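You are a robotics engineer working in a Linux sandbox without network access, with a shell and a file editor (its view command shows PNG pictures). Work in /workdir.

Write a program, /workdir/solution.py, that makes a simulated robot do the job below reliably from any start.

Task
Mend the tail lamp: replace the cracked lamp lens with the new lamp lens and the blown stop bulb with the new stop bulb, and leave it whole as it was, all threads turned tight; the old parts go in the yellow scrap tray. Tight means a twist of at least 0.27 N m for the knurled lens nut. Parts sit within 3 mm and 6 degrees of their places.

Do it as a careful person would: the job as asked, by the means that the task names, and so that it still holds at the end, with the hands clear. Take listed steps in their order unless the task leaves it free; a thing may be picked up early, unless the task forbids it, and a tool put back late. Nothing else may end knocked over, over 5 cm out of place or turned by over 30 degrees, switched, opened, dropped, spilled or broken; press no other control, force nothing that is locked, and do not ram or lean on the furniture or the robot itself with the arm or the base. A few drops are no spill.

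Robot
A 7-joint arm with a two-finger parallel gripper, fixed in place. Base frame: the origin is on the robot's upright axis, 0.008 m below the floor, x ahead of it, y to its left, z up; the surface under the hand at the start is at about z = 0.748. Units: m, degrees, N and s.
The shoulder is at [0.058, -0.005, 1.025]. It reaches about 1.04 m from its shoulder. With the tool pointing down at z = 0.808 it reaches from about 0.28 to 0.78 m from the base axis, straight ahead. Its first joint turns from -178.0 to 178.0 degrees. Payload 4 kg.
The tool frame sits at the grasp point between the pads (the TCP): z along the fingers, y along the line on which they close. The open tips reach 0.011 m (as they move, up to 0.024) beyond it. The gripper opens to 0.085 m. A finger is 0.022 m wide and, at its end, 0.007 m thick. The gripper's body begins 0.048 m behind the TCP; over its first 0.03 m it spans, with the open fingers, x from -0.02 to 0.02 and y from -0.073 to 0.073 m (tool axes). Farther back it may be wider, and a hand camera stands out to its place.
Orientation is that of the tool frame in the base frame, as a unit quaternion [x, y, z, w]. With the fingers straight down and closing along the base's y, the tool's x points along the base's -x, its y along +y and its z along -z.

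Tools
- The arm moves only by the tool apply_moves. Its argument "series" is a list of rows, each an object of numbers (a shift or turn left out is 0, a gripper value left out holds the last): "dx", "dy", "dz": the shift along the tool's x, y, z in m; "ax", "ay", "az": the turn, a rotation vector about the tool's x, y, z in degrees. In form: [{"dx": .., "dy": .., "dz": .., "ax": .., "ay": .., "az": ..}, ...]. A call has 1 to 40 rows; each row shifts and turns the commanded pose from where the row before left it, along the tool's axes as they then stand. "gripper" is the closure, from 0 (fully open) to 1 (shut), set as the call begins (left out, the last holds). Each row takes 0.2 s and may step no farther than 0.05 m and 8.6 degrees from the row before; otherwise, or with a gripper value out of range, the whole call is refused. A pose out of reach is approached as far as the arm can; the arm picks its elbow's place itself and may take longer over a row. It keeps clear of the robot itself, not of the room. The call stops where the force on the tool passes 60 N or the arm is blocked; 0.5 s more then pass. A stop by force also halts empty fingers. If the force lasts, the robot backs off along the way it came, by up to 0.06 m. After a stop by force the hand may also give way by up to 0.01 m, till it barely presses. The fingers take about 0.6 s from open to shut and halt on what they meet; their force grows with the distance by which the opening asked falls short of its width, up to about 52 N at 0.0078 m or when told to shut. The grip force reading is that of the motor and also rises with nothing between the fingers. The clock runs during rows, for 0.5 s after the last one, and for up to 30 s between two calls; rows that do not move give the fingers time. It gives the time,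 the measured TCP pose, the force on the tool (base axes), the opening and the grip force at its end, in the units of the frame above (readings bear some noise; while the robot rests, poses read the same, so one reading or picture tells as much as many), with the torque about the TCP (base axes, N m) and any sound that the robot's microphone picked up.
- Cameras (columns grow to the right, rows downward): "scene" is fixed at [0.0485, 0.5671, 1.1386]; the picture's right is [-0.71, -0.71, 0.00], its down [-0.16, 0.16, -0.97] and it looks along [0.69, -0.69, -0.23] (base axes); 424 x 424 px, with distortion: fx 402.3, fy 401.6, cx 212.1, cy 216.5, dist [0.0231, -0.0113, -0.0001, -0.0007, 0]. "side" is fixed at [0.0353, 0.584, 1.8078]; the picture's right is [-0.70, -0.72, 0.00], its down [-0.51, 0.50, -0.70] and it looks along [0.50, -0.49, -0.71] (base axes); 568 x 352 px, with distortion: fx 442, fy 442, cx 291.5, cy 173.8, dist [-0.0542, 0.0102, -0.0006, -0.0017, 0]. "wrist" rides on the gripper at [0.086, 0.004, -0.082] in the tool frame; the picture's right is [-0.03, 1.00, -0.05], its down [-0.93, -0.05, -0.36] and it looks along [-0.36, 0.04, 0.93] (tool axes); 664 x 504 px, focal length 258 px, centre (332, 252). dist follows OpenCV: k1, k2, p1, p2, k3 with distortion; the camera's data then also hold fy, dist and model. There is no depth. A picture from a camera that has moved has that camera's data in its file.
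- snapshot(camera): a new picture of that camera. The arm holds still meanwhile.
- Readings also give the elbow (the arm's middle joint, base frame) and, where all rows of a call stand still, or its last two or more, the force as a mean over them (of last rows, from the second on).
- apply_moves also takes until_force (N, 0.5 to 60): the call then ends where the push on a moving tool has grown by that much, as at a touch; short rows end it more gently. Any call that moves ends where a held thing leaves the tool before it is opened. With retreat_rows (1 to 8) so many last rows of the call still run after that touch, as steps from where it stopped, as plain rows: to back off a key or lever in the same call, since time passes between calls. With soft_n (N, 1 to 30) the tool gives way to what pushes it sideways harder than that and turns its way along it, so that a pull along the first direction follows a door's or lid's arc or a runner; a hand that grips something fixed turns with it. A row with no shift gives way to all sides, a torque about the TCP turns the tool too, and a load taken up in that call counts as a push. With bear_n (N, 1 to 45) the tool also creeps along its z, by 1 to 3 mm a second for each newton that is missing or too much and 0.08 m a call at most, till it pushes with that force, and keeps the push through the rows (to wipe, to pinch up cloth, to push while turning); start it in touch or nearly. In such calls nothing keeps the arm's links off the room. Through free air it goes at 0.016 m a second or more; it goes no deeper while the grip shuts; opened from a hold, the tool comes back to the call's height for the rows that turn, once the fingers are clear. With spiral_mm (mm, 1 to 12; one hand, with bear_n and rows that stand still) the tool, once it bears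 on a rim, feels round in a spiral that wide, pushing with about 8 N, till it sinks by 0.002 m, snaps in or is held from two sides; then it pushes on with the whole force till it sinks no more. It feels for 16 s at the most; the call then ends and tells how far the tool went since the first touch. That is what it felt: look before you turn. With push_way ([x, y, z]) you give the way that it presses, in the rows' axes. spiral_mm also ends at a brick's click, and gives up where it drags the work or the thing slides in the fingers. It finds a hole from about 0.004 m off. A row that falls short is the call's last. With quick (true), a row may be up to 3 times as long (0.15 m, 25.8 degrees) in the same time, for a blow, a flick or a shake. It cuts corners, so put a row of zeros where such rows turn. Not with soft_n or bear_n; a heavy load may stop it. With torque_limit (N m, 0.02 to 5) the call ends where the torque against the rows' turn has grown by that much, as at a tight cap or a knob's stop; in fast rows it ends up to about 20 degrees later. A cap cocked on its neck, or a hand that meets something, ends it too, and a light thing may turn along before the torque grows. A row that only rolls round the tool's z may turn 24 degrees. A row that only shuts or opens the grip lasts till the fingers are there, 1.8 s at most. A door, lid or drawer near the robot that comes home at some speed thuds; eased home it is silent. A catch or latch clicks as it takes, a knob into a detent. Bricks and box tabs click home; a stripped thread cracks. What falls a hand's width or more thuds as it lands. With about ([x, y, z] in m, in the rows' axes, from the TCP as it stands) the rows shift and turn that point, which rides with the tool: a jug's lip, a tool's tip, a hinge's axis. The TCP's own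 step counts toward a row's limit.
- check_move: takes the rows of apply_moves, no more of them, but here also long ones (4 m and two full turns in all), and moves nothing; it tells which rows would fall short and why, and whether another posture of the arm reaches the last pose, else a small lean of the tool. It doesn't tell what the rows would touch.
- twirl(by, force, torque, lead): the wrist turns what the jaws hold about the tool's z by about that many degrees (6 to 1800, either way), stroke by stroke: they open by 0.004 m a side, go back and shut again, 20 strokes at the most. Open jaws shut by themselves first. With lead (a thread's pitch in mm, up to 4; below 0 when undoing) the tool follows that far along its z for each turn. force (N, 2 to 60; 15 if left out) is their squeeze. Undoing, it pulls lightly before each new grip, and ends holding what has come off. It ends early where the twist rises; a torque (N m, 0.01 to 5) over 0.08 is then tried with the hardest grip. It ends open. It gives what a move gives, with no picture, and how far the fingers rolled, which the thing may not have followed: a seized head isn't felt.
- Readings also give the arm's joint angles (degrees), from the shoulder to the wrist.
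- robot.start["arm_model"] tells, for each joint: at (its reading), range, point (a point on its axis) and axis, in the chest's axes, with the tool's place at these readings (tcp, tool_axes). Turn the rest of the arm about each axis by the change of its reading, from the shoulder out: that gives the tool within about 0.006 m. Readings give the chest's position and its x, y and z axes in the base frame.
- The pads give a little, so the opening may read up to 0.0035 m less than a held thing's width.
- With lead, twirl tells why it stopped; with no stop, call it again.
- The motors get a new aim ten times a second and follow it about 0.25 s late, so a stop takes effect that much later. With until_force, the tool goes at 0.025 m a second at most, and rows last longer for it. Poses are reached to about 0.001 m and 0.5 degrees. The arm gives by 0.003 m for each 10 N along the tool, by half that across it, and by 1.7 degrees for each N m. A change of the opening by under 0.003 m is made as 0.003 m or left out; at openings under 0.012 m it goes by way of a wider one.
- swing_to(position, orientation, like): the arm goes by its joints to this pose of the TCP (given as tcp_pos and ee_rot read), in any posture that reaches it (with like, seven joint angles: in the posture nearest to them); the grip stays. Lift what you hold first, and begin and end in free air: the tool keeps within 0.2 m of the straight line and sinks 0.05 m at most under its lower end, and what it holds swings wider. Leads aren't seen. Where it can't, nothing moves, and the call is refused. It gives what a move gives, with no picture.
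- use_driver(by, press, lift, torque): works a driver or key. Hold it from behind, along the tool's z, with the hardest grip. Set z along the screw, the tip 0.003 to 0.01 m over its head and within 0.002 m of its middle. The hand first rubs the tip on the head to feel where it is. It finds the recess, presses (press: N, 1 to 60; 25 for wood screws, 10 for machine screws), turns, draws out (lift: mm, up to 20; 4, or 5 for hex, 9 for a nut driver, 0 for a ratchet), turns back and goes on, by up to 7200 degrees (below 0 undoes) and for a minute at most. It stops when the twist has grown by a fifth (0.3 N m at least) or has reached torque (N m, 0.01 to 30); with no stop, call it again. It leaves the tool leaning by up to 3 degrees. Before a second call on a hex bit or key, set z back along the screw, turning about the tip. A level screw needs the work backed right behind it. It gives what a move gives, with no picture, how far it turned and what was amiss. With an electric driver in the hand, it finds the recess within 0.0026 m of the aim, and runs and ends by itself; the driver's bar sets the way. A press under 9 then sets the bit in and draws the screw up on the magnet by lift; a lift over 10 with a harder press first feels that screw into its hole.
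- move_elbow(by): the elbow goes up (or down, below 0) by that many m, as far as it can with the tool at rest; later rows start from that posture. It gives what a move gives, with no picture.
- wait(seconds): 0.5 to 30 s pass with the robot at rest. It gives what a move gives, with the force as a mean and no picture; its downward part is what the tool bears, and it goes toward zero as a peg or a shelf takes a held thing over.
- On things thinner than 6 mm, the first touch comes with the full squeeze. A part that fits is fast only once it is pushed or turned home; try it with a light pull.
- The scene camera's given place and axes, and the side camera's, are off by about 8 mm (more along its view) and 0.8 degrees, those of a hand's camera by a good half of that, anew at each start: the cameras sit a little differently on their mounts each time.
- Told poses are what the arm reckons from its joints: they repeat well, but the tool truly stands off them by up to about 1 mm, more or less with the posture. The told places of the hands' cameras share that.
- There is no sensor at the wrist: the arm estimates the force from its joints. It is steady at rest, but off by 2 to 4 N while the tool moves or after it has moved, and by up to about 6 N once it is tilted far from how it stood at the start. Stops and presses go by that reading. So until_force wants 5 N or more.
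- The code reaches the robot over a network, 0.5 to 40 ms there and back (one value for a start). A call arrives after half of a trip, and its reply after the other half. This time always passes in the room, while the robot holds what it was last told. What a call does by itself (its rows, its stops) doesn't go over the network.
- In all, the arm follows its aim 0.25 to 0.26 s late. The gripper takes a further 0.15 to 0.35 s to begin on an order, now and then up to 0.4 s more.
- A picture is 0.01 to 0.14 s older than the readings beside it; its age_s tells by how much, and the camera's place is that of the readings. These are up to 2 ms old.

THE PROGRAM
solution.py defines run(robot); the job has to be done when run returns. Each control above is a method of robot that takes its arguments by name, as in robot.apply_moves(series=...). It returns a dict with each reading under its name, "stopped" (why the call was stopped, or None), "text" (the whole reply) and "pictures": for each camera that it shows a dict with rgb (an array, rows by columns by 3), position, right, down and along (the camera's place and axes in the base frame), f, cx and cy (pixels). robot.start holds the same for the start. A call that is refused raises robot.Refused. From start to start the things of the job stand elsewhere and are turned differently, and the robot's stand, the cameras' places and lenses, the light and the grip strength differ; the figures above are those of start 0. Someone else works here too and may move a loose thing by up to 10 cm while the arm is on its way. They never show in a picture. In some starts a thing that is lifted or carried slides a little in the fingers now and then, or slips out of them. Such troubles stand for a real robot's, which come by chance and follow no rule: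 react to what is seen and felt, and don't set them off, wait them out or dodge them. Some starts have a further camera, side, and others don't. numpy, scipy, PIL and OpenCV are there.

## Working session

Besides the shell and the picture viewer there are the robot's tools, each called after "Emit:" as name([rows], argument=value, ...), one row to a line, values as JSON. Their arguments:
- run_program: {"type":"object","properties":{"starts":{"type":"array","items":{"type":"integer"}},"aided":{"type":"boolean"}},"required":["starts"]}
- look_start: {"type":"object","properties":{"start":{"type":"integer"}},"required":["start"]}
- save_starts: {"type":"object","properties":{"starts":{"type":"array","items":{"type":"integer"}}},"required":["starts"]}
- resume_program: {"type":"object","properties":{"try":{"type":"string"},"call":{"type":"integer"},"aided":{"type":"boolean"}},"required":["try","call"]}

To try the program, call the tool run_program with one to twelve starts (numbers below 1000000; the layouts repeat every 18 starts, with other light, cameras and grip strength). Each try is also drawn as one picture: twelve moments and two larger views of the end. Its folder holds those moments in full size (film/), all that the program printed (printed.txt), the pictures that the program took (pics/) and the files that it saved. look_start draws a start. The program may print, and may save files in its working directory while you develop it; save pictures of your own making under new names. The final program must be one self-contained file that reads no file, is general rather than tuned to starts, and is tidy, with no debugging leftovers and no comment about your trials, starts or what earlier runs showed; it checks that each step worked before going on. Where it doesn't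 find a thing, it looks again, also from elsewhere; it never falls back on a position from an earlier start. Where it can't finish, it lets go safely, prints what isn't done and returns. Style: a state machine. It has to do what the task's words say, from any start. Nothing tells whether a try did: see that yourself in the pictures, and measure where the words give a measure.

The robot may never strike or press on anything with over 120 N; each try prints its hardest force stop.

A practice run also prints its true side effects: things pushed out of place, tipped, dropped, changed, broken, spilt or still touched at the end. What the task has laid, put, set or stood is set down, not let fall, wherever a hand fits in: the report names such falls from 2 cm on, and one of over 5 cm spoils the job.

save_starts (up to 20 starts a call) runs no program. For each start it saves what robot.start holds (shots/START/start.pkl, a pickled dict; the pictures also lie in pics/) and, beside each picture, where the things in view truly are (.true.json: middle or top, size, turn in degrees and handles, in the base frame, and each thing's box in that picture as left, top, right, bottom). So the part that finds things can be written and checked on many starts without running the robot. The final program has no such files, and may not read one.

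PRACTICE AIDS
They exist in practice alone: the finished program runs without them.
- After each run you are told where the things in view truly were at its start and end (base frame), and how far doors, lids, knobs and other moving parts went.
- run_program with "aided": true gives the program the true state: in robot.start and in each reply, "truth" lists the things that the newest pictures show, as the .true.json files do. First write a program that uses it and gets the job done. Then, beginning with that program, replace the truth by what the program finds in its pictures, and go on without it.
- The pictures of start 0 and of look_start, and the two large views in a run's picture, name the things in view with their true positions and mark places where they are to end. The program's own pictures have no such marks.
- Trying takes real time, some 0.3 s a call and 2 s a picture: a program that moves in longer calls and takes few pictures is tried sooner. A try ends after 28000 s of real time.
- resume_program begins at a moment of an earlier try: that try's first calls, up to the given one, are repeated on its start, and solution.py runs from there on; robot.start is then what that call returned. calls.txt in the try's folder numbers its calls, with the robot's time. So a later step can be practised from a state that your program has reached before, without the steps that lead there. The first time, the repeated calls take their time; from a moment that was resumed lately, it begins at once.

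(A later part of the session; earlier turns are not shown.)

```bash
cd /workdir && cat src/20_arm.py src/30_sight.py
```

```text
# --------------------------------------------------------------------------------------------- arm

FULL_OPENING = 0.085


class Setback(Exception):
    """A step did not work out; its state may try again."""


class Dropped(Setback):
    """What the hand held has left it."""


class Arm:
    """Moves in the base frame, on top of the robot's relative rows."""

    def __init__(self, robot):
        self.robot = robot
        self.held_at = None
        self.sounds = ""
        self.read(robot.start)
        model = robot.start["arm_model"]
        joints = np.array(model["point"])
        self.shoulder = np.array([*joints[0, :2], joints[1, 2]]) + robot.start["chest position"]
        self.upper = norm(joints[3] - joints[1])
        self.fore = norm(joints[5] - joints[3])
        self.hand = norm(model["tcp"] - joints[5])
        self.span = self.upper + self.fore - 0.010

    def read(self, reply):
        self.pose = Pose(reply["tcp_pos"], Rotation.from_quat(reply["ee_rot"]).as_matrix())
        self.force = np.array(reply.get("mean force", reply["force"]), float)
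        self.twist = -float(np.dot(reply["ft_torque"], self.pose.z))
        self.opening = reply["grip_width"]
        self.squeeze = reply["grasp_force"]
        self.joints = np.array(reply["joint angles"], float)
        self.stopped = reply["stopped"]
        self.sounds += "".join(line for line in reply["text"].splitlines() if line.startswith("heard"))

    def posture(self, pose):
        """The joint angles for a tool pose, with the elbow up."""
        v = pose.p - self.hand * pose.z - self.shoulder
        a, b, d = self.upper, self.fore, norm(v)
        bend = np.degrees(np.arccos(np.clip((d * d - a * a - b * b) / (2 * a * b), -1, 1)))
        lean = angle_between(Z, v) - np.degrees(np.arccos(np.clip((a * a + d * d - b * b) / (2 * a * d), -1, 1)))
        m = (turn(bearing(v) * Z) @ turn((lean + bend) * Y)).T @ pose.R
        return np.array([bearing(v), lean, 0.0, bend, -bearing(m[:, 2]), angle_between(Z, m[:, 2]),
                         wrap(180 - bearing([-m[2, 0], m[2, 1]]))])

    def ease(self, pose):
        """Degrees left to the nearest joint limit or straight wrist."""
        q = self.posture(pose)
        return min(140 - q[3], 150 - abs(q[4]), q[5] - 20, 113 - q[5], 168 - abs(q[6]))

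    def lean_needed(self, pose):
        """The rotation vector that leans the tool just enough for the arm to reach its place."""
        out = pose.p - self.shoulder
        d = norm(out)
        widest = np.degrees(np.arccos(np.clip((d * d + self.hand ** 2 - self.span ** 2) / (2 * d * self.hand), -1, 1)))
        return unit(np.cross(pose.z, out)) * max(0.0, angle_between(pose.z, out) - widest)

    def within_reach(self, pose):
        return pose.turned(self.lean_needed(pose))

    def path(self, goal, step):
        """Poses on a straight line to the goal, rolling the way round that the last joint allows."""
        start = self.pose
        tip = swing(start.z, goal.z)
        roll = bearing(((turn(tip) @ start.R).T @ goal.R)[:, 0])
        roll += 360 * np.round((self.joints[6] - self.posture(goal)[6] - roll) / 360)
        count = max(1, int(np.ceil(max(norm(goal.p - start.p) / step, np.hypot(norm(tip), roll) / 8.0))))
        while True:
            poses = [start] + [
                self.within_reach(Pose(start.p + s * (goal.p - start.p), turn(s * tip) @ start.R @ turn(s * roll * Z)))
                for s in np.arange(1, count + 1) / count]
            if all(norm(turn_vector(a.R.T @ b.R)) < 8.5 for a, b in itertools.pairwise(poses)):
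                return poses
            count += 1

    def send(self, steps, **options):
        """Run rows given as (shift, turn) in the tool's axes; tells whether they were stopped."""
        rows = [dict(zip(("dx", "dy", "dz", "ax", "ay", "az"), map(float, (*shift, *by)))) for shift, by in steps]
        for first in range(0, len(rows), 40):
            self.read(self.robot.apply_moves(series=rows[first:first + 40], **options))
            if self.held_at and self.opening < self.held_at - 0.003:
                self.held_at = None
                raise Dropped("it slipped out of the fingers")
            if self.stopped:
                break
        return bool(self.stopped)

    def move(self, goal, step=0.04, **options):
        steps = [a.inverse() * b for a, b in itertools.pairwise(self.path(goal, step))]
        return self.send([(s.p, turn_vector(s.R)) for s in steps], **options)

    def go(self, goal, step=0.04):
        if self.move(goal, step):
            raise Setback(f"the arm was stopped: {self.stopped}")

    def settle(self, goal):
        """Go to a pose and take out what the joints' friction leaves over."""
        goal = self.within_reach(goal)
        for _ in range(4):
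            if norm(self.pose.p - goal.p) < 0.0004 and norm(turn_vector(goal.R.T @ self.pose.R)) < 0.4:
                break
            self.go(goal, 0.02)

    def lower(self, depth, force=6.0):
        """Feel straight down; tells whether something was met."""
        return self.move(self.pose.shifted(-depth * Z), 0.003, until_force=force)

    def rise(self, height, step=0.02):
        self.go(self.pose.shifted(height * Z), step)

    def roll(self, angle, feed=0.0, pace=24.0, **options):
        count = int(np.ceil(abs(angle) / pace)) or 1
        return self.send([(feed / count * Z, angle / count * Z)] * count, **options)

    def rest(self, rows=1, **options):
        self.send([(np.zeros(3), np.zeros(3))] * rows, **options)

    def grip(self, opening):
        self.held_at = None
        self.rest(gripper=float(np.clip(1 - opening / FULL_OPENING, 0, 1)))

    def take(self, width, hard=False):
        self.grip(0 if hard else width - 0.006)
        if abs(self.opening - width + 0.0005) > 0.003:
            found = self.opening
            self.grip(max(width, found) + 0.012)
            raise Setback(f"the fingers closed to {found:.4f} m on a thing {width:.4f} m wide")
        self.held_at = self.opening

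    def raise_elbow(self):
        if abs(self.joints[2]) > 30:
            self.read(self.robot.move_elbow(by=0.15))

    def unwind(self, goal):
        """Go to a pose; an arm that stands with its elbow far round is brought there by its joints."""
        for offset in (0 * Z, 0.05 * Z, 0.06 * goal.y, -0.06 * goal.y, -0.08 * goal.x):
            if self.joints[1] > 0 and abs(self.joints[2]) < 45:
                break
            via = goal.shifted(offset)
            try:
                self.read(self.robot.swing_to(position=via.p.tolist(), like=self.posture(via).tolist(),
                                              orientation=Rotation.from_matrix(via.R).as_quat().tolist()))
            except self.robot.Refused:
                continue
        self.go(goal)


# ------------------------------------------------------------------------------------------- sight


class View:
    """A picture with its camera; `mount` is how the camera truly stands against its told pose."""

    def __init__(self, picture, mount=Pose(), hand=None, load=None):
        self.rgb = cv2.GaussianBlur(picture["rgb"].astype(np.float32), (0, 0), 0.6)
        self.told = Pose(picture["position"], np.array([picture[axis] for axis in ("right", "down", "along")]).T)
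        self.camera = self.told * mount
        self.focal, self.centre = picture["f"], np.array([picture["cx"], picture["cy"]]) - 0.5
        self.hand = hand
        self.clear = np.ones(self.rgb.shape[:2], np.float32)
        for thing in filter(None, (hand, load)):
            for part in thing.bodies:
                cv2.fillConvexPoly(self.clear, cv2.convexHull(self.project(thing.at(part.points)).astype(np.int32)), 0)
        self.clear = cv2.erode(self.clear, np.ones((9, 9)))

    def project(self, points, camera=None):
        q = (camera or self.camera).local(points)
        return self.focal * q[..., :2] / np.maximum(q[..., 2:], 0.005) + self.centre

    def rays(self, pixels):
        q = (np.asarray(pixels) - self.centre) / self.focal
        return unit(q @ self.camera.R.T[:2] + self.camera.z)

    def inside(self, pixels, border=2):
        return ((pixels >= border) & (pixels < np.array(self.rgb.shape[1::-1]) - 1 - border)).all(-1)

    @cached_property
    def tints(self):
        """For each colour that matters, how well each pixel has it (0 to 1)."""
        hue, saturation, value = cv2.split(cv2.cvtColor(self.rgb, cv2.COLOR_RGB2HSV))
        log = np.log(cv2.GaussianBlur(self.rgb, (0, 0), 1.2) + 25)
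        smooth = np.hypot(norm(cv2.Sobel(log, -1, 1, 0)), norm(cv2.Sobel(log, -1, 0, 1))) < 0.3
        labels, _ = ndimage.label(ndimage.binary_erosion(smooth & (value > 30) & (self.clear > 0), border_value=1))
        area = np.bincount(labels.ravel())
        vivid = np.bincount(labels.ravel(), saturation.ravel()) / area
        table = (area > 0.04 * labels.size) & (vivid > 0.13) & (vivid < 0.58)
        table[0] = False
        table &= np.abs(vivid - vivid[np.argmax(area * table)]) < 0.07
        bare = ndimage.binary_dilation(table[labels], iterations=3).astype(np.float32)
        bare = cv2.morphologyEx(bare, cv2.MORPH_CLOSE, np.ones((5, 5)))

        def tint(hues, saturations, darkest):
            return (1 - bare) * band(wrap(hue), *hues, 5) * band(saturation, *saturations, 0.06) * band(value, darkest, 999, 15)

        tints = {"bare": bare, "red": tint((-30, 16), (0.62, 2), 40), "amber": tint((17, 48), (0.55, 2), 50),
                 "pink": tint((-35, 24), (0.15, 0.68), 90), "cream": tint((27, 68), (0.15, 0.68), 110),
                 "yellow": tint((30, 66), (0.42, 2), 40), "brass": tint((22, 62), (0.48, 2), 15),
                 "grey": tint((-999, 999), (-1, 0.2), 55), "paper": tint((-999, 999), (-1, 0.22), 120),
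                 "black": tint((-999, 999), (-1, 0.4), -99) * band(value, -99, 80, 15)}
        return tints | {"not " + name: 1 - tints[name] for name in ("grey", "black")}

    def sees(self, points):
        pixels = self.project(points)
        return self.inside(pixels) * sample(self.clear, pixels)

    def outline(self, thing, others=(), spacing=3.0):
        """Visible points on the outlines of a thing's parts (its own axes), with their outward normals."""
        points, normals = [], []
        for part in thing.parts:
            pixels = self.project(thing.at(part.points))
            loop = cv2.convexHull(pixels.astype(np.float32), returnPoints=False)[:, 0]
            loop = np.append(loop, loop[0])
            sides = np.diff(pixels[loop], axis=0)
            run = np.append(0, np.cumsum(norm(sides)))
            marks = np.arange(spacing / 2, run[-1], max(spacing, run[-1] / 300))
            side = np.searchsorted(run, marks) - 1
            found = np.stack([np.interp(marks, run, axis) for axis in part.points[loop].T], -1)
            seen = ~thing.hides(thing.at(found), self.camera.p, -0.0003, but=part)
            points.append(found[seen])
            normals.append(unit(sides[side][seen, ::-1] * [1, -1]))
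        points, normals = np.vstack(points), np.vstack(normals)
        seen = self.inside(self.project(thing.at(points)))
        for other in (self.hand, *others):
            if other:
                seen &= ~other.hides(thing.at(points), self.camera.p, 0.001)
        return points[seen], normals[seen]

    def edges(self, pixels, normals, reach):
        """The offset of the likeliest edge along each normal, and how distinct it is (0 to 1)."""
        steps = np.arange(-np.ceil(2 * reach + 2), np.ceil(2 * reach + 2) + 0.1, 0.5)
        line = pixels[:, None] + steps[:, None] * normals[:, None]
        left, mid, right = (sample(self.rgb, line + k * normals[:, None, ::-1] * [1, -1]) for k in (-1.5, 0, 1.5))
        colour = (left + mid + right) / 3
        slope = norm(colour[:, 2:] - colour[:, :-2])
        contrast = np.maximum(slope - norm(left - right)[:, 1:-1] / 3, 0) / (norm(colour[:, 1:-1]) + 80)
        distinct = (contrast ** 2 / (contrast ** 2 + 0.03 ** 2))[:, 1:-1]
        before, peak, after = slope[:, :-2], slope[:, 1:-1], slope[:, 2:]
        distinct *= (peak >= before) & (peak > after)
        offset = steps[2:-2] + 0.25 * (after - before) / np.maximum(2 * peak - before - after, np.abs(after - before) + 1e-6)
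        best = np.arange(len(pixels)), np.argmax(distinct * np.exp(-0.5 * (offset / reach) ** 2), axis=1)
        return offset[best], distinct[best]


def band(values, low, high, soft):
    return np.clip(np.minimum(values - low, high - values) / (2 * soft) + 0.5, 0, 1)


def sample(image, pixels):
    flat = np.asarray(pixels, np.float32).reshape(-1, 1, 2)
    values = [cv2.remap(image, flat[k:k + 30000], None, cv2.INTER_LINEAR, borderMode=cv2.BORDER_REPLICATE)
              for k in range(0, len(flat), 30000)]
    return np.concatenate(values or [[]]).reshape(pixels.shape[:-1] + image.shape[2:])


def fit(thing, views, leeway, reach=6.0, frame=None, others=()):
    """Move a thing till its outlines lie on edges.

    leeway: how far each of these may well be off, 0 where it is known: shift (3) and turn (3) in
    `frame`, scale, stretch (3), and the camera's shift (3) and turn (3).
    """
    frame = frame or Pose(thing.pose.p)
    leeway = np.pad(np.array(leeway, float), (0, 16 - len(leeway)))
    basis = np.diag(leeway)[leeway > 0]

    def varied(u):
        q = u @ basis
        pose = frame * Pose(q[:3], turn(q[3:6])) * frame.inverse() * thing.pose
        return Thing(thing.parts, pose, thing.size * (1 + q[6] + q[7:10])), Pose(q[10:13], turn(q[13:]))

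    u = np.zeros(len(basis))
    for near in np.geomspace(reach, 0.6, 12).clip(1.0):
        now, mount = varied(u)
        nudged = [varied(u + 1e-3 * e) for e in np.eye(len(u))]
        slopes, offsets, weights = [], [], []
        for view in views:
            points, normals = view.outline(now, others)
            pixels = view.project(now.at(points), view.camera * mount)
            offset, distinct = view.edges(pixels, normals, near)
            slopes.append(np.stack([((view.project(t.at(points), view.camera * m) - pixels) * normals).sum(-1)
                                    for t, m in nudged], -1) / 1e-3)
            offsets.append(offset)
            weights.append(distinct)
        slopes, offsets, weights = np.vstack(slopes), np.hstack(offsets), np.hstack(weights)
        step = np.zeros(len(u))
        for _ in range(3):
            weighted = slopes.T * weights / (1 + ((offsets - slopes @ step) / near) ** 2) ** 2 / near ** 2
            step = np.linalg.solve(weighted @ slopes + np.eye(len(u)), weighted @ offsets - u)
        u += step
    now, mount = varied(u)
    now.support = (weights * np.exp(-0.5 * offsets ** 2)).sum() / (len(weights) + 3)
    now.doubt = np.sqrt(np.diag(np.linalg.inv(weighted @ slopes + np.eye(len(u))))) @ basis
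    return now, mount


def tint_at(views, name, points, unseen=0.0):
    """How well points have a colour, as the mean over the views that see them."""
    seen = [view.sees(points) for view in views]
    total = sum(weight * sample(view.tints[name], view.project(points)) for view, weight in zip(views, seen))
    return (total + 0.05 * unseen) / (sum(seen) + 0.05)


def grid(centre, extent, cell):
    steps = np.arange(-extent, extent + cell / 2, cell)
    return centre + steps[None, :, None] * X + steps[:, None, None] * Y


def sightings(marks, views, centre, extent, count):
    """The poses on the level of `centre` where the coloured marks match best, with their scores."""
    cell = 0.003
    plan = grid(centre, extent + 0.12, cell)
    maps = {name: cv2.GaussianBlur(tint_at(views, name, plan + points[0, 2] * Z, 0.5 * name.startswith("not")), (0, 0), 0.8)
            for name, points in marks.items()}
    places = plan[(tint_at(views, "bare", plan + 0.012 * Z, 1.0) < 0.6) & (norm(plan - centre) < extent)]
    yaws = np.arange(0, 360, 10)
    scores = np.ones((len(yaws), len(places)))
    for score, yaw in zip(scores, yaws):
        for name, points in marks.items():
            cells = np.rint((places[:, None] + points @ turn(yaw * Z).T - plan[0, 0])[..., :2] / cell).astype(int)
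            score *= maps[name][tuple(cells.clip(0, len(plan) - 1).T[::-1])].mean(0)
    for _ in range(count):
        if not (scores > 0.1).any():
            break
        yaw, place = np.unravel_index(scores.argmax(), scores.shape)
        yield Pose(places[place], turn(yaws[yaw] * Z)), scores[yaw, place]
        scores[:, norm(places - places[place]) < 0.015] = 0
```

```bash
cd /workdir && cat src/35_find.py src/40_bench.py
```

```text
def patch(xs, ys, z):
    return np.array([[x, y, z] for x in xs for y in ys])


def two_tone(first, second, z):
    half = patch((0.016, 0.035, 0.054), (-0.019, 0, 0.019), z)
    return {first: half * [-1, 1, 1], second: half}


def dot(tint, z):
    return {tint: ring(0.006, z)[::5], "not " + tint: ring(0.019, z)[::3]}


OLD_LENS, NEW_LENS, OLD_BULB, NEW_BULB = "cracked lens", "new lens", "blown bulb", "new bulb"
LENS_NUT, SCRAP_TRAY, LAMP, LEAFLET = "lens nut", "scrap tray", "lamp", "leaflet"

# How a loose thing is known: its shape, its colours as seen from above, and the ways it can lie.
Kind = namedtuple("Kind", "parts marks rests")
LENS_RESTS = [Pose().turned(a * X, about=LENS_HEIGHT / 2 * Z) for a in (0, 90, 180, 270)]
BULB_RESTS = [Pose(GLOBE_RADIUS * Z, turn((BULB_SAG - 90) * Y))]
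NUT_RESTS = [Pose()]
CAP_MARK = {"brass": patch((0.018, 0.023), (-0.003, 0.003), 0.009)}
KINDS = {LAMP: Kind(SHUT_LAMP, two_tone("pink", "cream", LENS_TOP) | {"grey": ring(0.005, LENS_TOP + NUT_RIM)}, [Pose()]),
         OLD_LENS: Kind(LENS, two_tone("pink", "cream", LENS_HEIGHT), LENS_RESTS),
         NEW_LENS: Kind(LENS, two_tone("red", "amber", LENS_HEIGHT), LENS_RESTS),
         OLD_BULB: Kind(BULB, dot("black", GLOBE_RADIUS) | CAP_MARK, BULB_RESTS),
         NEW_BULB: Kind(BULB, dot("grey", GLOBE_RADIUS) | CAP_MARK, BULB_RESTS),
         LENS_NUT: Kind(NUT, dot("grey", NUT_RIM), NUT_RESTS)}
ON_TABLE = [0.005, 0.005, 0.0007, 0, 0, 12]


def largest_patch(mask):
    labels, count = ndimage.label(mask)
    return labels == 1 + np.argmax(np.bincount(labels.ravel(), minlength=2)[1:])


def find_trays(views, centre, extent):
    cell = 0.003
    plan = grid(centre, extent + 0.15, cell)
    yellow = ndimage.binary_opening(tint_at(views, "yellow", plan + TRAY_HEIGHT * Z) > 0.55, np.ones((5, 5)))
    points = plan[largest_patch(yellow)]
    if len(points) * cell ** 2 < 0.3 * TRAY_LENGTH * TRAY_WIDTH:
        return []
    middle, sides, angle = cv2.minAreaRect(points[:, :2].astype(np.float32))
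    pose = Pose([*middle, centre[2]], turn((angle + 90 * (sides[1] > sides[0])) * Z))
    size = np.clip([max(sides) / TRAY_LENGTH, min(sides) / TRAY_WIDTH, 1], 0.85, 1.15)
    return [fit(Thing(TRAY, pose, size), views, [0.005, 0.005, 0, 0, 0, 3, 0, 0.03, 0.03, 0.02], 4)[0]]


def find_things(name, views, centre, extent, size, leeway=ON_TABLE):
    """Whatever may be that thing within `extent` of a place on the table, the likeliest first."""
    if name == SCRAP_TRAY:
        return find_trays(views, centre, extent)
    kind, found = KINDS[name], []
    for pose, score in sightings(kind.marks, views, centre, extent, 6):
        fits = [fit(Thing(kind.parts, pose * Pose(rest.p * size, rest.R), size), views, leeway)[0] for rest in kind.rests]
        best = max(fits, key=lambda thing: thing.support)
        found.append((best.support * score ** 0.3, best))
    return [thing for _, thing in sorted(found, key=lambda pair: -pair[0])]


def find_leaflet(views, centre, outward):
    """The leaflet that leans back behind the lamp, as a wedge on its lower edge."""
    plan = grid(centre, 0.5, 0.004)
    paper = (tint_at(views, "paper", plan) > 0.5) & ((plan - centre) @ heading(outward) > 0.06)
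    points = plan[largest_patch(ndimage.binary_closing(ndimage.binary_opening(paper), iterations=3))]
    if len(points) < 300:
        return None
    edges = []
    for yaw in outward + np.arange(-30, 31):
        frame = Pose(centre, turn(yaw * Z))
        depth, along, _ = frame.local(points).T
        front = np.percentile(depth, 0.3)
        edges.append((np.sum(depth < front + 0.012), frame, front, along[depth < front + 0.03]))
    _, frame, front, along = max(edges, key=lambda edge: edge[0])
    ends = min(along.min(), along.max() - 0.44), max(along.max(), along.min() + 0.44)
    return Thing([Part([[front + back, end, z] for end in ends for back, z in ((0, 0), (0.2, 0), (0.2, 0.29))])], frame)


# ------------------------------------------------------------------------------------------- bench


class Bench:
    """What is known of the work place, and the ways of finding out."""

    def __init__(self, robot, arm):
        self.robot, self.arm = robot, arm
        self.mount = Pose()
        self.table, self.size = 0.745, 1.0  # first guesses, until the lamp is measured
        self.things = {}
        self.load = None  # what the hand holds, in the tool's frame
        self.overviews, self.close_ups = [], []
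        self.ahead = self.first_bearing()

    @property
    def lamp(self):
        return self.things[LAMP]

    def on_table(self, point):
        return np.array([*point[:2], self.table])

    def outward(self, point):
        return bearing(point - self.arm.shoulder)

    def carried(self):
        return self.load and self.load.put(self.arm.pose * self.load.pose)

    def first_bearing(self):
        """Which way the gaudy things lie, by the fixed camera."""
        view = View(self.robot.start["pictures"]["scene"])
        foot = self.on_table(self.arm.shoulder) + 0.025 * Z
        plan = grid(foot, 0.9, 0.005)
        plan = plan[np.abs(norm(plan - foot) - 0.62) < 0.28]
        way = sum(unit(tint_at([view], name, plan) @ (plan - foot)) for name in ("yellow", "red"))
        return bearing(way + 0.01 * (self.arm.pose.p - foot))

    def look(self):
        picture = self.robot.snapshot(camera="wrist")["pictures"]["wrist"]
        return View(picture, self.mount, Thing(hand_parts(self.arm.opening), self.arm.pose), self.carried())

    def travel(self, goal):
        """Go up, across and down, with the hand and its load above everything on the table."""
        arm = self.arm
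        bulk = np.vstack([hand_skin(0.03)] + ([self.load.points()] if self.load else []))
        level = self.table + STUD_TOP + 0.025 - min((bulk @ pose.R.T)[:, 2].min() for pose in arm.path(goal, 0.05))
        if arm.pose.p[2] < level - 0.005:
            arm.go(arm.pose.at_height(level), 0.025)
        arm.go(goal.at_height(max(level, goal.p[2])))
        arm.raise_elbow()
        if goal.p[2] < level:
            arm.go(goal, 0.025)

    def overview(self, way, radius=0.53, height=0.32):
        along = View(self.robot.start["pictures"]["wrist"]).told.z @ Rotation.from_quat(self.robot.start["ee_rot"]).as_matrix()
        place = self.on_table(self.arm.shoulder) + radius * heading(way) + height * Z
        return Pose(place, pointing_down(way + 180, -angle_between(along, Z) - 3))

    def survey(self, attempt=0):
        """Pictures of the whole work place; later attempts take them from elsewhere."""
        ways, radius = (((-20, 0, 20), 0.53), ((30, 10, -10, -30), 0.42), ((-34, -12, 12, 34), 0.58))[attempt % 3]
        cameras = [picture["position"] for name, picture in self.robot.start["pictures"].items() if name != "wrist"]
        self.overviews = []
        for way in ways:
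            pose = self.overview(self.ahead + way, radius)
            if all(norm((pose.p - camera)[:2]) > 0.22 for camera in cameras):
                self.travel(pose)
                self.overviews.append(self.look())
        return self.overviews

    def look_at(self, point, poses, distance, aside=0.04):
        """Pictures of a point for some (roll, pitch) of the tool, the roll counted from the outward way."""
        views = []
        for way, pitch in poses:
            R = pointing_down(self.outward(point) + 180 + way, pitch)
            goal = Pose(point - R @ [aside, 0, distance], R)
            while self.gap(self.arm.within_reach(goal).at(hand_skin(FULL_OPENING)), only=[LEAFLET]) < 0.025:
                goal = goal.shifted(0.01 * Z - 0.01 * heading(self.outward(point)))
            self.travel(goal)
            views.append(self.look())
        return views

    def look_closely(self, point, distance=0.15):
        side = -60 if self.arm.joints[6] < 0 else 60
        self.close_ups = self.look_at(self.on_table(point) + 0.02 * Z, [(side, 0), (-side, 0)], distance, 0.02)
        return self.close_ups

    def measure_lamp(self, lamp):
        """Fit the lamp and the camera's mount together, to pictures from all round."""
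        views = self.look_at(lamp.at(0.04 * Z), [(80, 22), (0, -20), (-80, 22)], 0.135, 0.035)
        leeway = [0.01, 0.01, 0.015, 0, 0, 4, 0.04, 0, 0, 0, 0.005, 0.005, 0.007, 0.6, 0.6, 0.6]
        top = Thing(lens_parts(LENS_SEAT)[1:], lamp.pose, 1.0)
        top, mount = max((fit(top.put(top.pose.shifted(lift * Z)), views + self.overviews, leeway, 14) for lift in (-0.015, 0, 0.015)),
                         key=lambda result: result[0].support)
        views += self.look_at(top.at((LENS_TOP + NUT_HEIGHT) * Z), [(-120, 0), (0, 0), (120, 0)], 0.04, 0)
        for view in views + self.overviews:
            view.camera = view.camera * mount
        lamp, rest = fit(Thing(SHUT_LAMP, top.pose, top.size), views, leeway, 4)
        if lamp.support < 0.5:
            raise Setback("what looked like the lamp does not have its shape")
        for view in views + self.overviews:
            view.camera = view.camera * rest
        self.mount = self.mount * mount * rest
        self.things[LAMP], self.table, self.size = lamp, lamp.pose.p[2], lamp.size[0]
        self.ahead = self.outward(lamp.pose.p)
        self.close_ups = views

    def candidates(self, name, views, centre, extent):
        """Sightings of a thing that are not something else that is known."""
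        others = [thing for other, thing in self.things.items() if other in (LAMP, LEAFLET)]
        return [thing for thing in find_things(name, views, self.on_table(centre), extent, self.size)
                if all(other.distance(thing.centre()) > 0.003 for other in others)]

    def locate(self, name):
        """Find a loose thing from close by: where it was last seen, else anywhere on the table."""
        leads = [self.things.pop(name)] if name in self.things else []
        for attempt in range(4):
            if attempt or not leads:
                leads = self.candidates(name, self.survey(attempt - 1), self.lamp.pose.p, 0.65)[:3]
            for lead in leads:
                for _ in range(2):
                    place = lead.centre()
                    found = self.candidates(name, self.look_closely(place, 0.22 if name == SCRAP_TRAY else 0.15), place, 0.16)
                    if not found:
                        break
                    lead = found[0]
                    if lead.support > 0.4 and norm((lead.centre() - place)[:2]) < 0.04:
                        self.things[name] = lead
                        return lead
        raise Setback(f"the {name} is nowhere to be seen")

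    def gap(self, points, only=None, but=()):
        """The least distance from points to the known things."""
        gaps = [0.05]
        for name, thing in self.things.items():
            if name not in but and (only is None or name in only):
                corners = thing.points()
                near = points[((points > corners.min(0) - 0.05) & (points < corners.max(0) + 0.05)).all(-1)]
                gaps.append(thing.distance(near).min(initial=1))
        return min(gaps)

    def clutter(self, points):
        """How much of these points stands where the last close pictures show something unknown."""
        points = points[points[:, 2] < self.table + 0.06]
        weight = 1 - (points[:, 2] - self.table) / 0.06
        for view in self.close_ups:
            weight *= tint_at([view], "bare", points) < 0.5
        weight *= tint_at(self.close_ups, "bare", points, 1.0) < 0.5
        feet = points[weight > 0] * [1, 1, 0] + (self.table + 0.012) * Z
        unknown = np.ones(len(feet), bool)
        for name, thing in self.things.items():
            unknown &= thing.distance(feet) > (0.1 if name == SCRAP_TRAY else 0.006)
        return weight[weight > 0][unknown].sum()

    def cost(self, tool, opening, but=()):
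        """How awkward a tool pose is: 0 if it is easily reached and clear of everything."""
        lean = norm(self.arm.lean_needed(tool))
        tool = self.arm.within_reach(tool)
        points = tool.at(hand_skin(opening))
        bulk = points[hand_skin(opening)[:, 2] < -0.02]
        tight = max(0, 0.005 - self.gap(points, but=but), 0.012 - self.gap(bulk, but=but), self.table + 0.012 - bulk[:, 2].min())
        return lean + 3 * max(0, 5 - self.arm.ease(tool)) + 3000 * tight

    def free_spots(self, views):
        """Places on the bare table in easy reach, with the room round each, the best first."""
        cell = 0.01
        plan = grid(self.lamp.pose.p, 0.5, cell)
        bare = tint_at(self.overviews, "bare", plan) > 0.4
        bare &= tint_at(views, "bare", plan, 1.0) > 0.4
        for thing in self.things.values():
            bare &= thing.distance(plan + 0.012 * Z) > 0.005
        room = ndimage.distance_transform_edt(bare) * cell
        merit = room.clip(0, 0.1) - 0.1 * norm(plan - self.lamp.pose.p)
        merit[np.abs(norm((plan - self.arm.shoulder)[..., :2]) - 0.56) > 0.11] = -1
        while merit.max() > 0:
            best = np.unravel_index(merit.argmax(), merit.shape)
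            yield plan[best], room[best]
            merit[norm(plan - plan[best]) < 0.05] = -1
```

```bash
cd /workdir && cat src/50_handle.py
```

```text
# ---------------------------------------------------------------------------------------- handling

# A way to take a thing: the tool's pose, the opening on the way in, the thing's width, and a demerit.
Grasp = namedtuple("Grasp", "tool opening width demerit")


def reaching(point, way, pitch=0.0, depth=0.0, aside=0.0):
    """The tool pose that has a point between its pads, `depth` beyond the TCP."""
    R = pointing_down(way, pitch)
    return Pose(point - R @ [aside, 0, depth], R)


def lens_grasps(lens):
    for flip, pitch, shift, sink in itertools.product((0, 180), (0, -12, 12, -24, 24), (0, -0.018, 0.018), (0.015, 0.009)):
        point = lens.centre() + shift * lens.pose.x + (LENS_HEIGHT * lens.size[0] / 2 - sink) * Z
        yield Grasp(reaching(point, bearing(lens.pose.x) + flip, pitch, 0.01), 0.068, LENS_WIDTH * lens.size[0],
                    0.25 * abs(pitch) + 300 * abs(shift) + 400 * (0.015 - sink))


def nut_grasps(nut):
    for way in range(0, 360, 15):
        yield Grasp(reaching(nut.pose.p, way, depth=NUT_DEPTH), 0.038, 2 * NUT_RADIUS * nut.size[0], 0)


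def bulb_grasps(bulb):
    """From above, across the globe or from end to end."""
    way, size = bearing(bulb.pose.z), bulb.size[0]
    for flip, skew, pitch in itertools.product((0, 180), (0, -12, 12, -24, 24), (0, -20, 20)):
        for opening, back in itertools.product((0.036, 0.03), (0.002, 0.006)):
            yield Grasp(reaching(bulb.pose.p + back * heading(way + skew), way + flip + skew, pitch, 0.016), opening,
                        2 * GLOBE_RADIUS * size, 0.15 * abs(skew) + 0.2 * abs(pitch) + 300 * (0.036 - opening) + 500 * back)
        if not skew:
            yield Grasp(reaching(bulb.centre(), way + flip + 90, pitch, 0.016), 0.048, (GLOBE_RADIUS - BULB_FOOT) * size,
                        9 + 0.2 * abs(pitch))


def slanting_grasps(bulb):
    """From behind the globe, so that a tilt of the hand stands the bulb on its cap."""
    for pitch in (50, 56, 44):
        yield Grasp(reaching(bulb.pose.p, bearing(bulb.pose.z), -pitch, 0.0165, -0.004), 0.038, 2 * GLOBE_RADIUS * bulb.size[0],
                    0.2 * abs(pitch - 50))


def upright(point, step=15):
    return [Pose(point, turn(yaw * Z)) for yaw in range(0, 360, step)]


class Handler:
    """Picks things up, keeps an eye on them in the hand, and sets them down."""

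    def __init__(self, robot):
        self.arm = Arm(robot)
        self.bench = Bench(robot, self.arm)
        self.held = None

    def grasp_cost(self, name, grasp):
        points = self.arm.within_reach(grasp.tool).at(hand_skin(grasp.opening))
        return (grasp.demerit + self.bench.cost(grasp.tool, grasp.opening, [name]) + self.bench.clutter(points)
                + 0.005 * abs(self.arm.posture(grasp.tool)[6]))

    def best_grasp(self, name, grasps):
        return min(grasps, key=lambda grasp: self.grasp_cost(name, grasp))

    def placing_cost(self, goal, opening=0.036):
        tool = goal * self.bench.load.pose.inverse()
        return self.bench.cost(tool, opening) + 0.005 * abs(self.arm.posture(tool)[6])

    def close_on(self, name, thing, grasp, hard=False):
        """Come down over a thing and grip it."""
        arm = self.arm
        tool = arm.within_reach(grasp.tool)
        arm.settle(tool.at_height(arm.pose.p[2]))
        if arm.move(tool, 0.005, until_force=8) and arm.pose.p[2] > tool.p[2] + 0.003:
            arm.rise(0.03)
            raise Setback(f"the fingers met something above the {name}")
        if not arm.stopped:
            arm.settle(tool)
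        arm.take(grasp.width, hard)
        pose = arm.pose.inverse() * thing.pose
        if thing.parts is LENS:
            across = max((*pose.R.T, *-pose.R.T), key=lambda axis: axis[1])
            pose = pose.turned(swing(across, Y), about=0.01 * Z)
        middle = pose.p if thing.parts is BULB and grasp.width < 0.03 else thing.put(pose).centre()
        self.held, self.bench.load = name, thing.put(pose.shifted(-middle[1] * Y))
        self.bench.things.pop(name, None)

    def pick(self, name, grasp):
        """Take a thing off the table, after a last look from just above it."""
        bench, thing = self.bench, self.bench.things[name]
        self.arm.grip(grasp.opening)
        bench.travel(grasp.tool.shifted(0.06 * Z))
        seen, _ = fit(thing, [bench.look()], ON_TABLE, 4)
        if seen.support < 0.3 or norm(seen.centre() - thing.centre()) > 0.005:
            raise Setback(f"the {name} is no longer where it was")
        bench.things[name] = seen
        grasp = grasp._replace(tool=grasp.tool.shifted(seen.centre() - thing.centre()))
        self.close_on(name, seen, grasp)
        self.arm.rise(0.04, 0.01)
        self.check_hold(bench.look())

    def check_hold(self, view):
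        """See how the load sits in the fingers now."""
        tool, load = self.arm.pose, self.bench.carried()
        pads = Pose(tool.at(0.015 * Z), tool.R)
        sway = 3 if load.parts is BULB else 0.5
        seen, _ = fit(load, [view], [0.001, 0.0003, 0.001, sway, 4, sway], 4, pads)
        self.bench.load = seen.put(tool.inverse() * seen.pose)

    def release(self, goal=None):
        """Open the fingers and draw the hand up; the thing is then known to be where it was left."""
        bench = self.bench
        if goal:
            bench.things[self.held] = bench.carried()
        self.arm.grip(self.arm.opening + 0.012)
        self.held = bench.load = None
        self.arm.rise(0.04, 0.015)

    def set_down(self, goal):
        """Lower the load until it rests at that pose, and let go."""
        arm = self.arm
        tool = arm.within_reach(goal * self.bench.load.pose.inverse())
        arm.go(tool.shifted(0.035 * Z), 0.025)
        arm.move(tool.shifted(-0.012 * Z), 0.004, until_force=5)
        self.release(goal)

    def put_aside(self, rests, room, cost=lambda goal: 0):
        """Set the load down on a free part of the table, in the best of some resting poses."""
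        bench, views = self.bench, []
        for _ in range(4):
            spots = list(itertools.islice(bench.free_spots(views), 8))
            goals = [(rank + 500 * max(0, room - free), rest.shifted(spot)) for rank, (spot, free) in enumerate(spots) for rest in rests]
            if not goals:
                bench.survey(1)
                continue
            _, goal = min(goals, key=lambda pair: pair[0] + self.placing_cost(pair[1]) + cost(pair[1]))
            bench.travel((goal * bench.load.pose.inverse()).shifted(0.1 * Z))
            views.append(bench.look())
            self.check_hold(views[-1])
            if tint_at(views, "bare", grid(bench.on_table(goal.p), 0.6 * room, 0.005), 1.0).mean() > 0.9:
                return self.set_down(goal)
        raise Setback(f"there is no free place for the {self.held}")

    def tray_places(self, thing, rest):
        """Poses for a thing on the tray's floor, each with a demerit for a close fit."""
        tray = self.bench.things[SCRAP_TRAY]
        inner = tray.size[:2] * [TRAY_LENGTH, TRAY_WIDTH] / 2 - 0.006
        for x, y, yaw in itertools.product(np.linspace(-0.06, 0.06, 9), np.linspace(-0.045, 0.045, 7), range(0, 360, 30)):
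            laid = thing.put(Pose(R=turn((bearing(tray.pose.x) + yaw) * Z) @ rest))
            pose = laid.pose.shifted(tray.pose.at([x, y, TRAY_FLOOR]) - [*laid.centre()[:2], laid.points()[:, 2].min()])
            points = thing.put(pose).points()
            spare = (inner - np.abs(tray.pose.local(points)[:, :2])).min()
            if spare > 0.005:
                spare = min(spare, self.bench.gap(points, only=[OLD_LENS, OLD_BULB]))
                yield 600 * max(0, 0.016 - spare), pose
```

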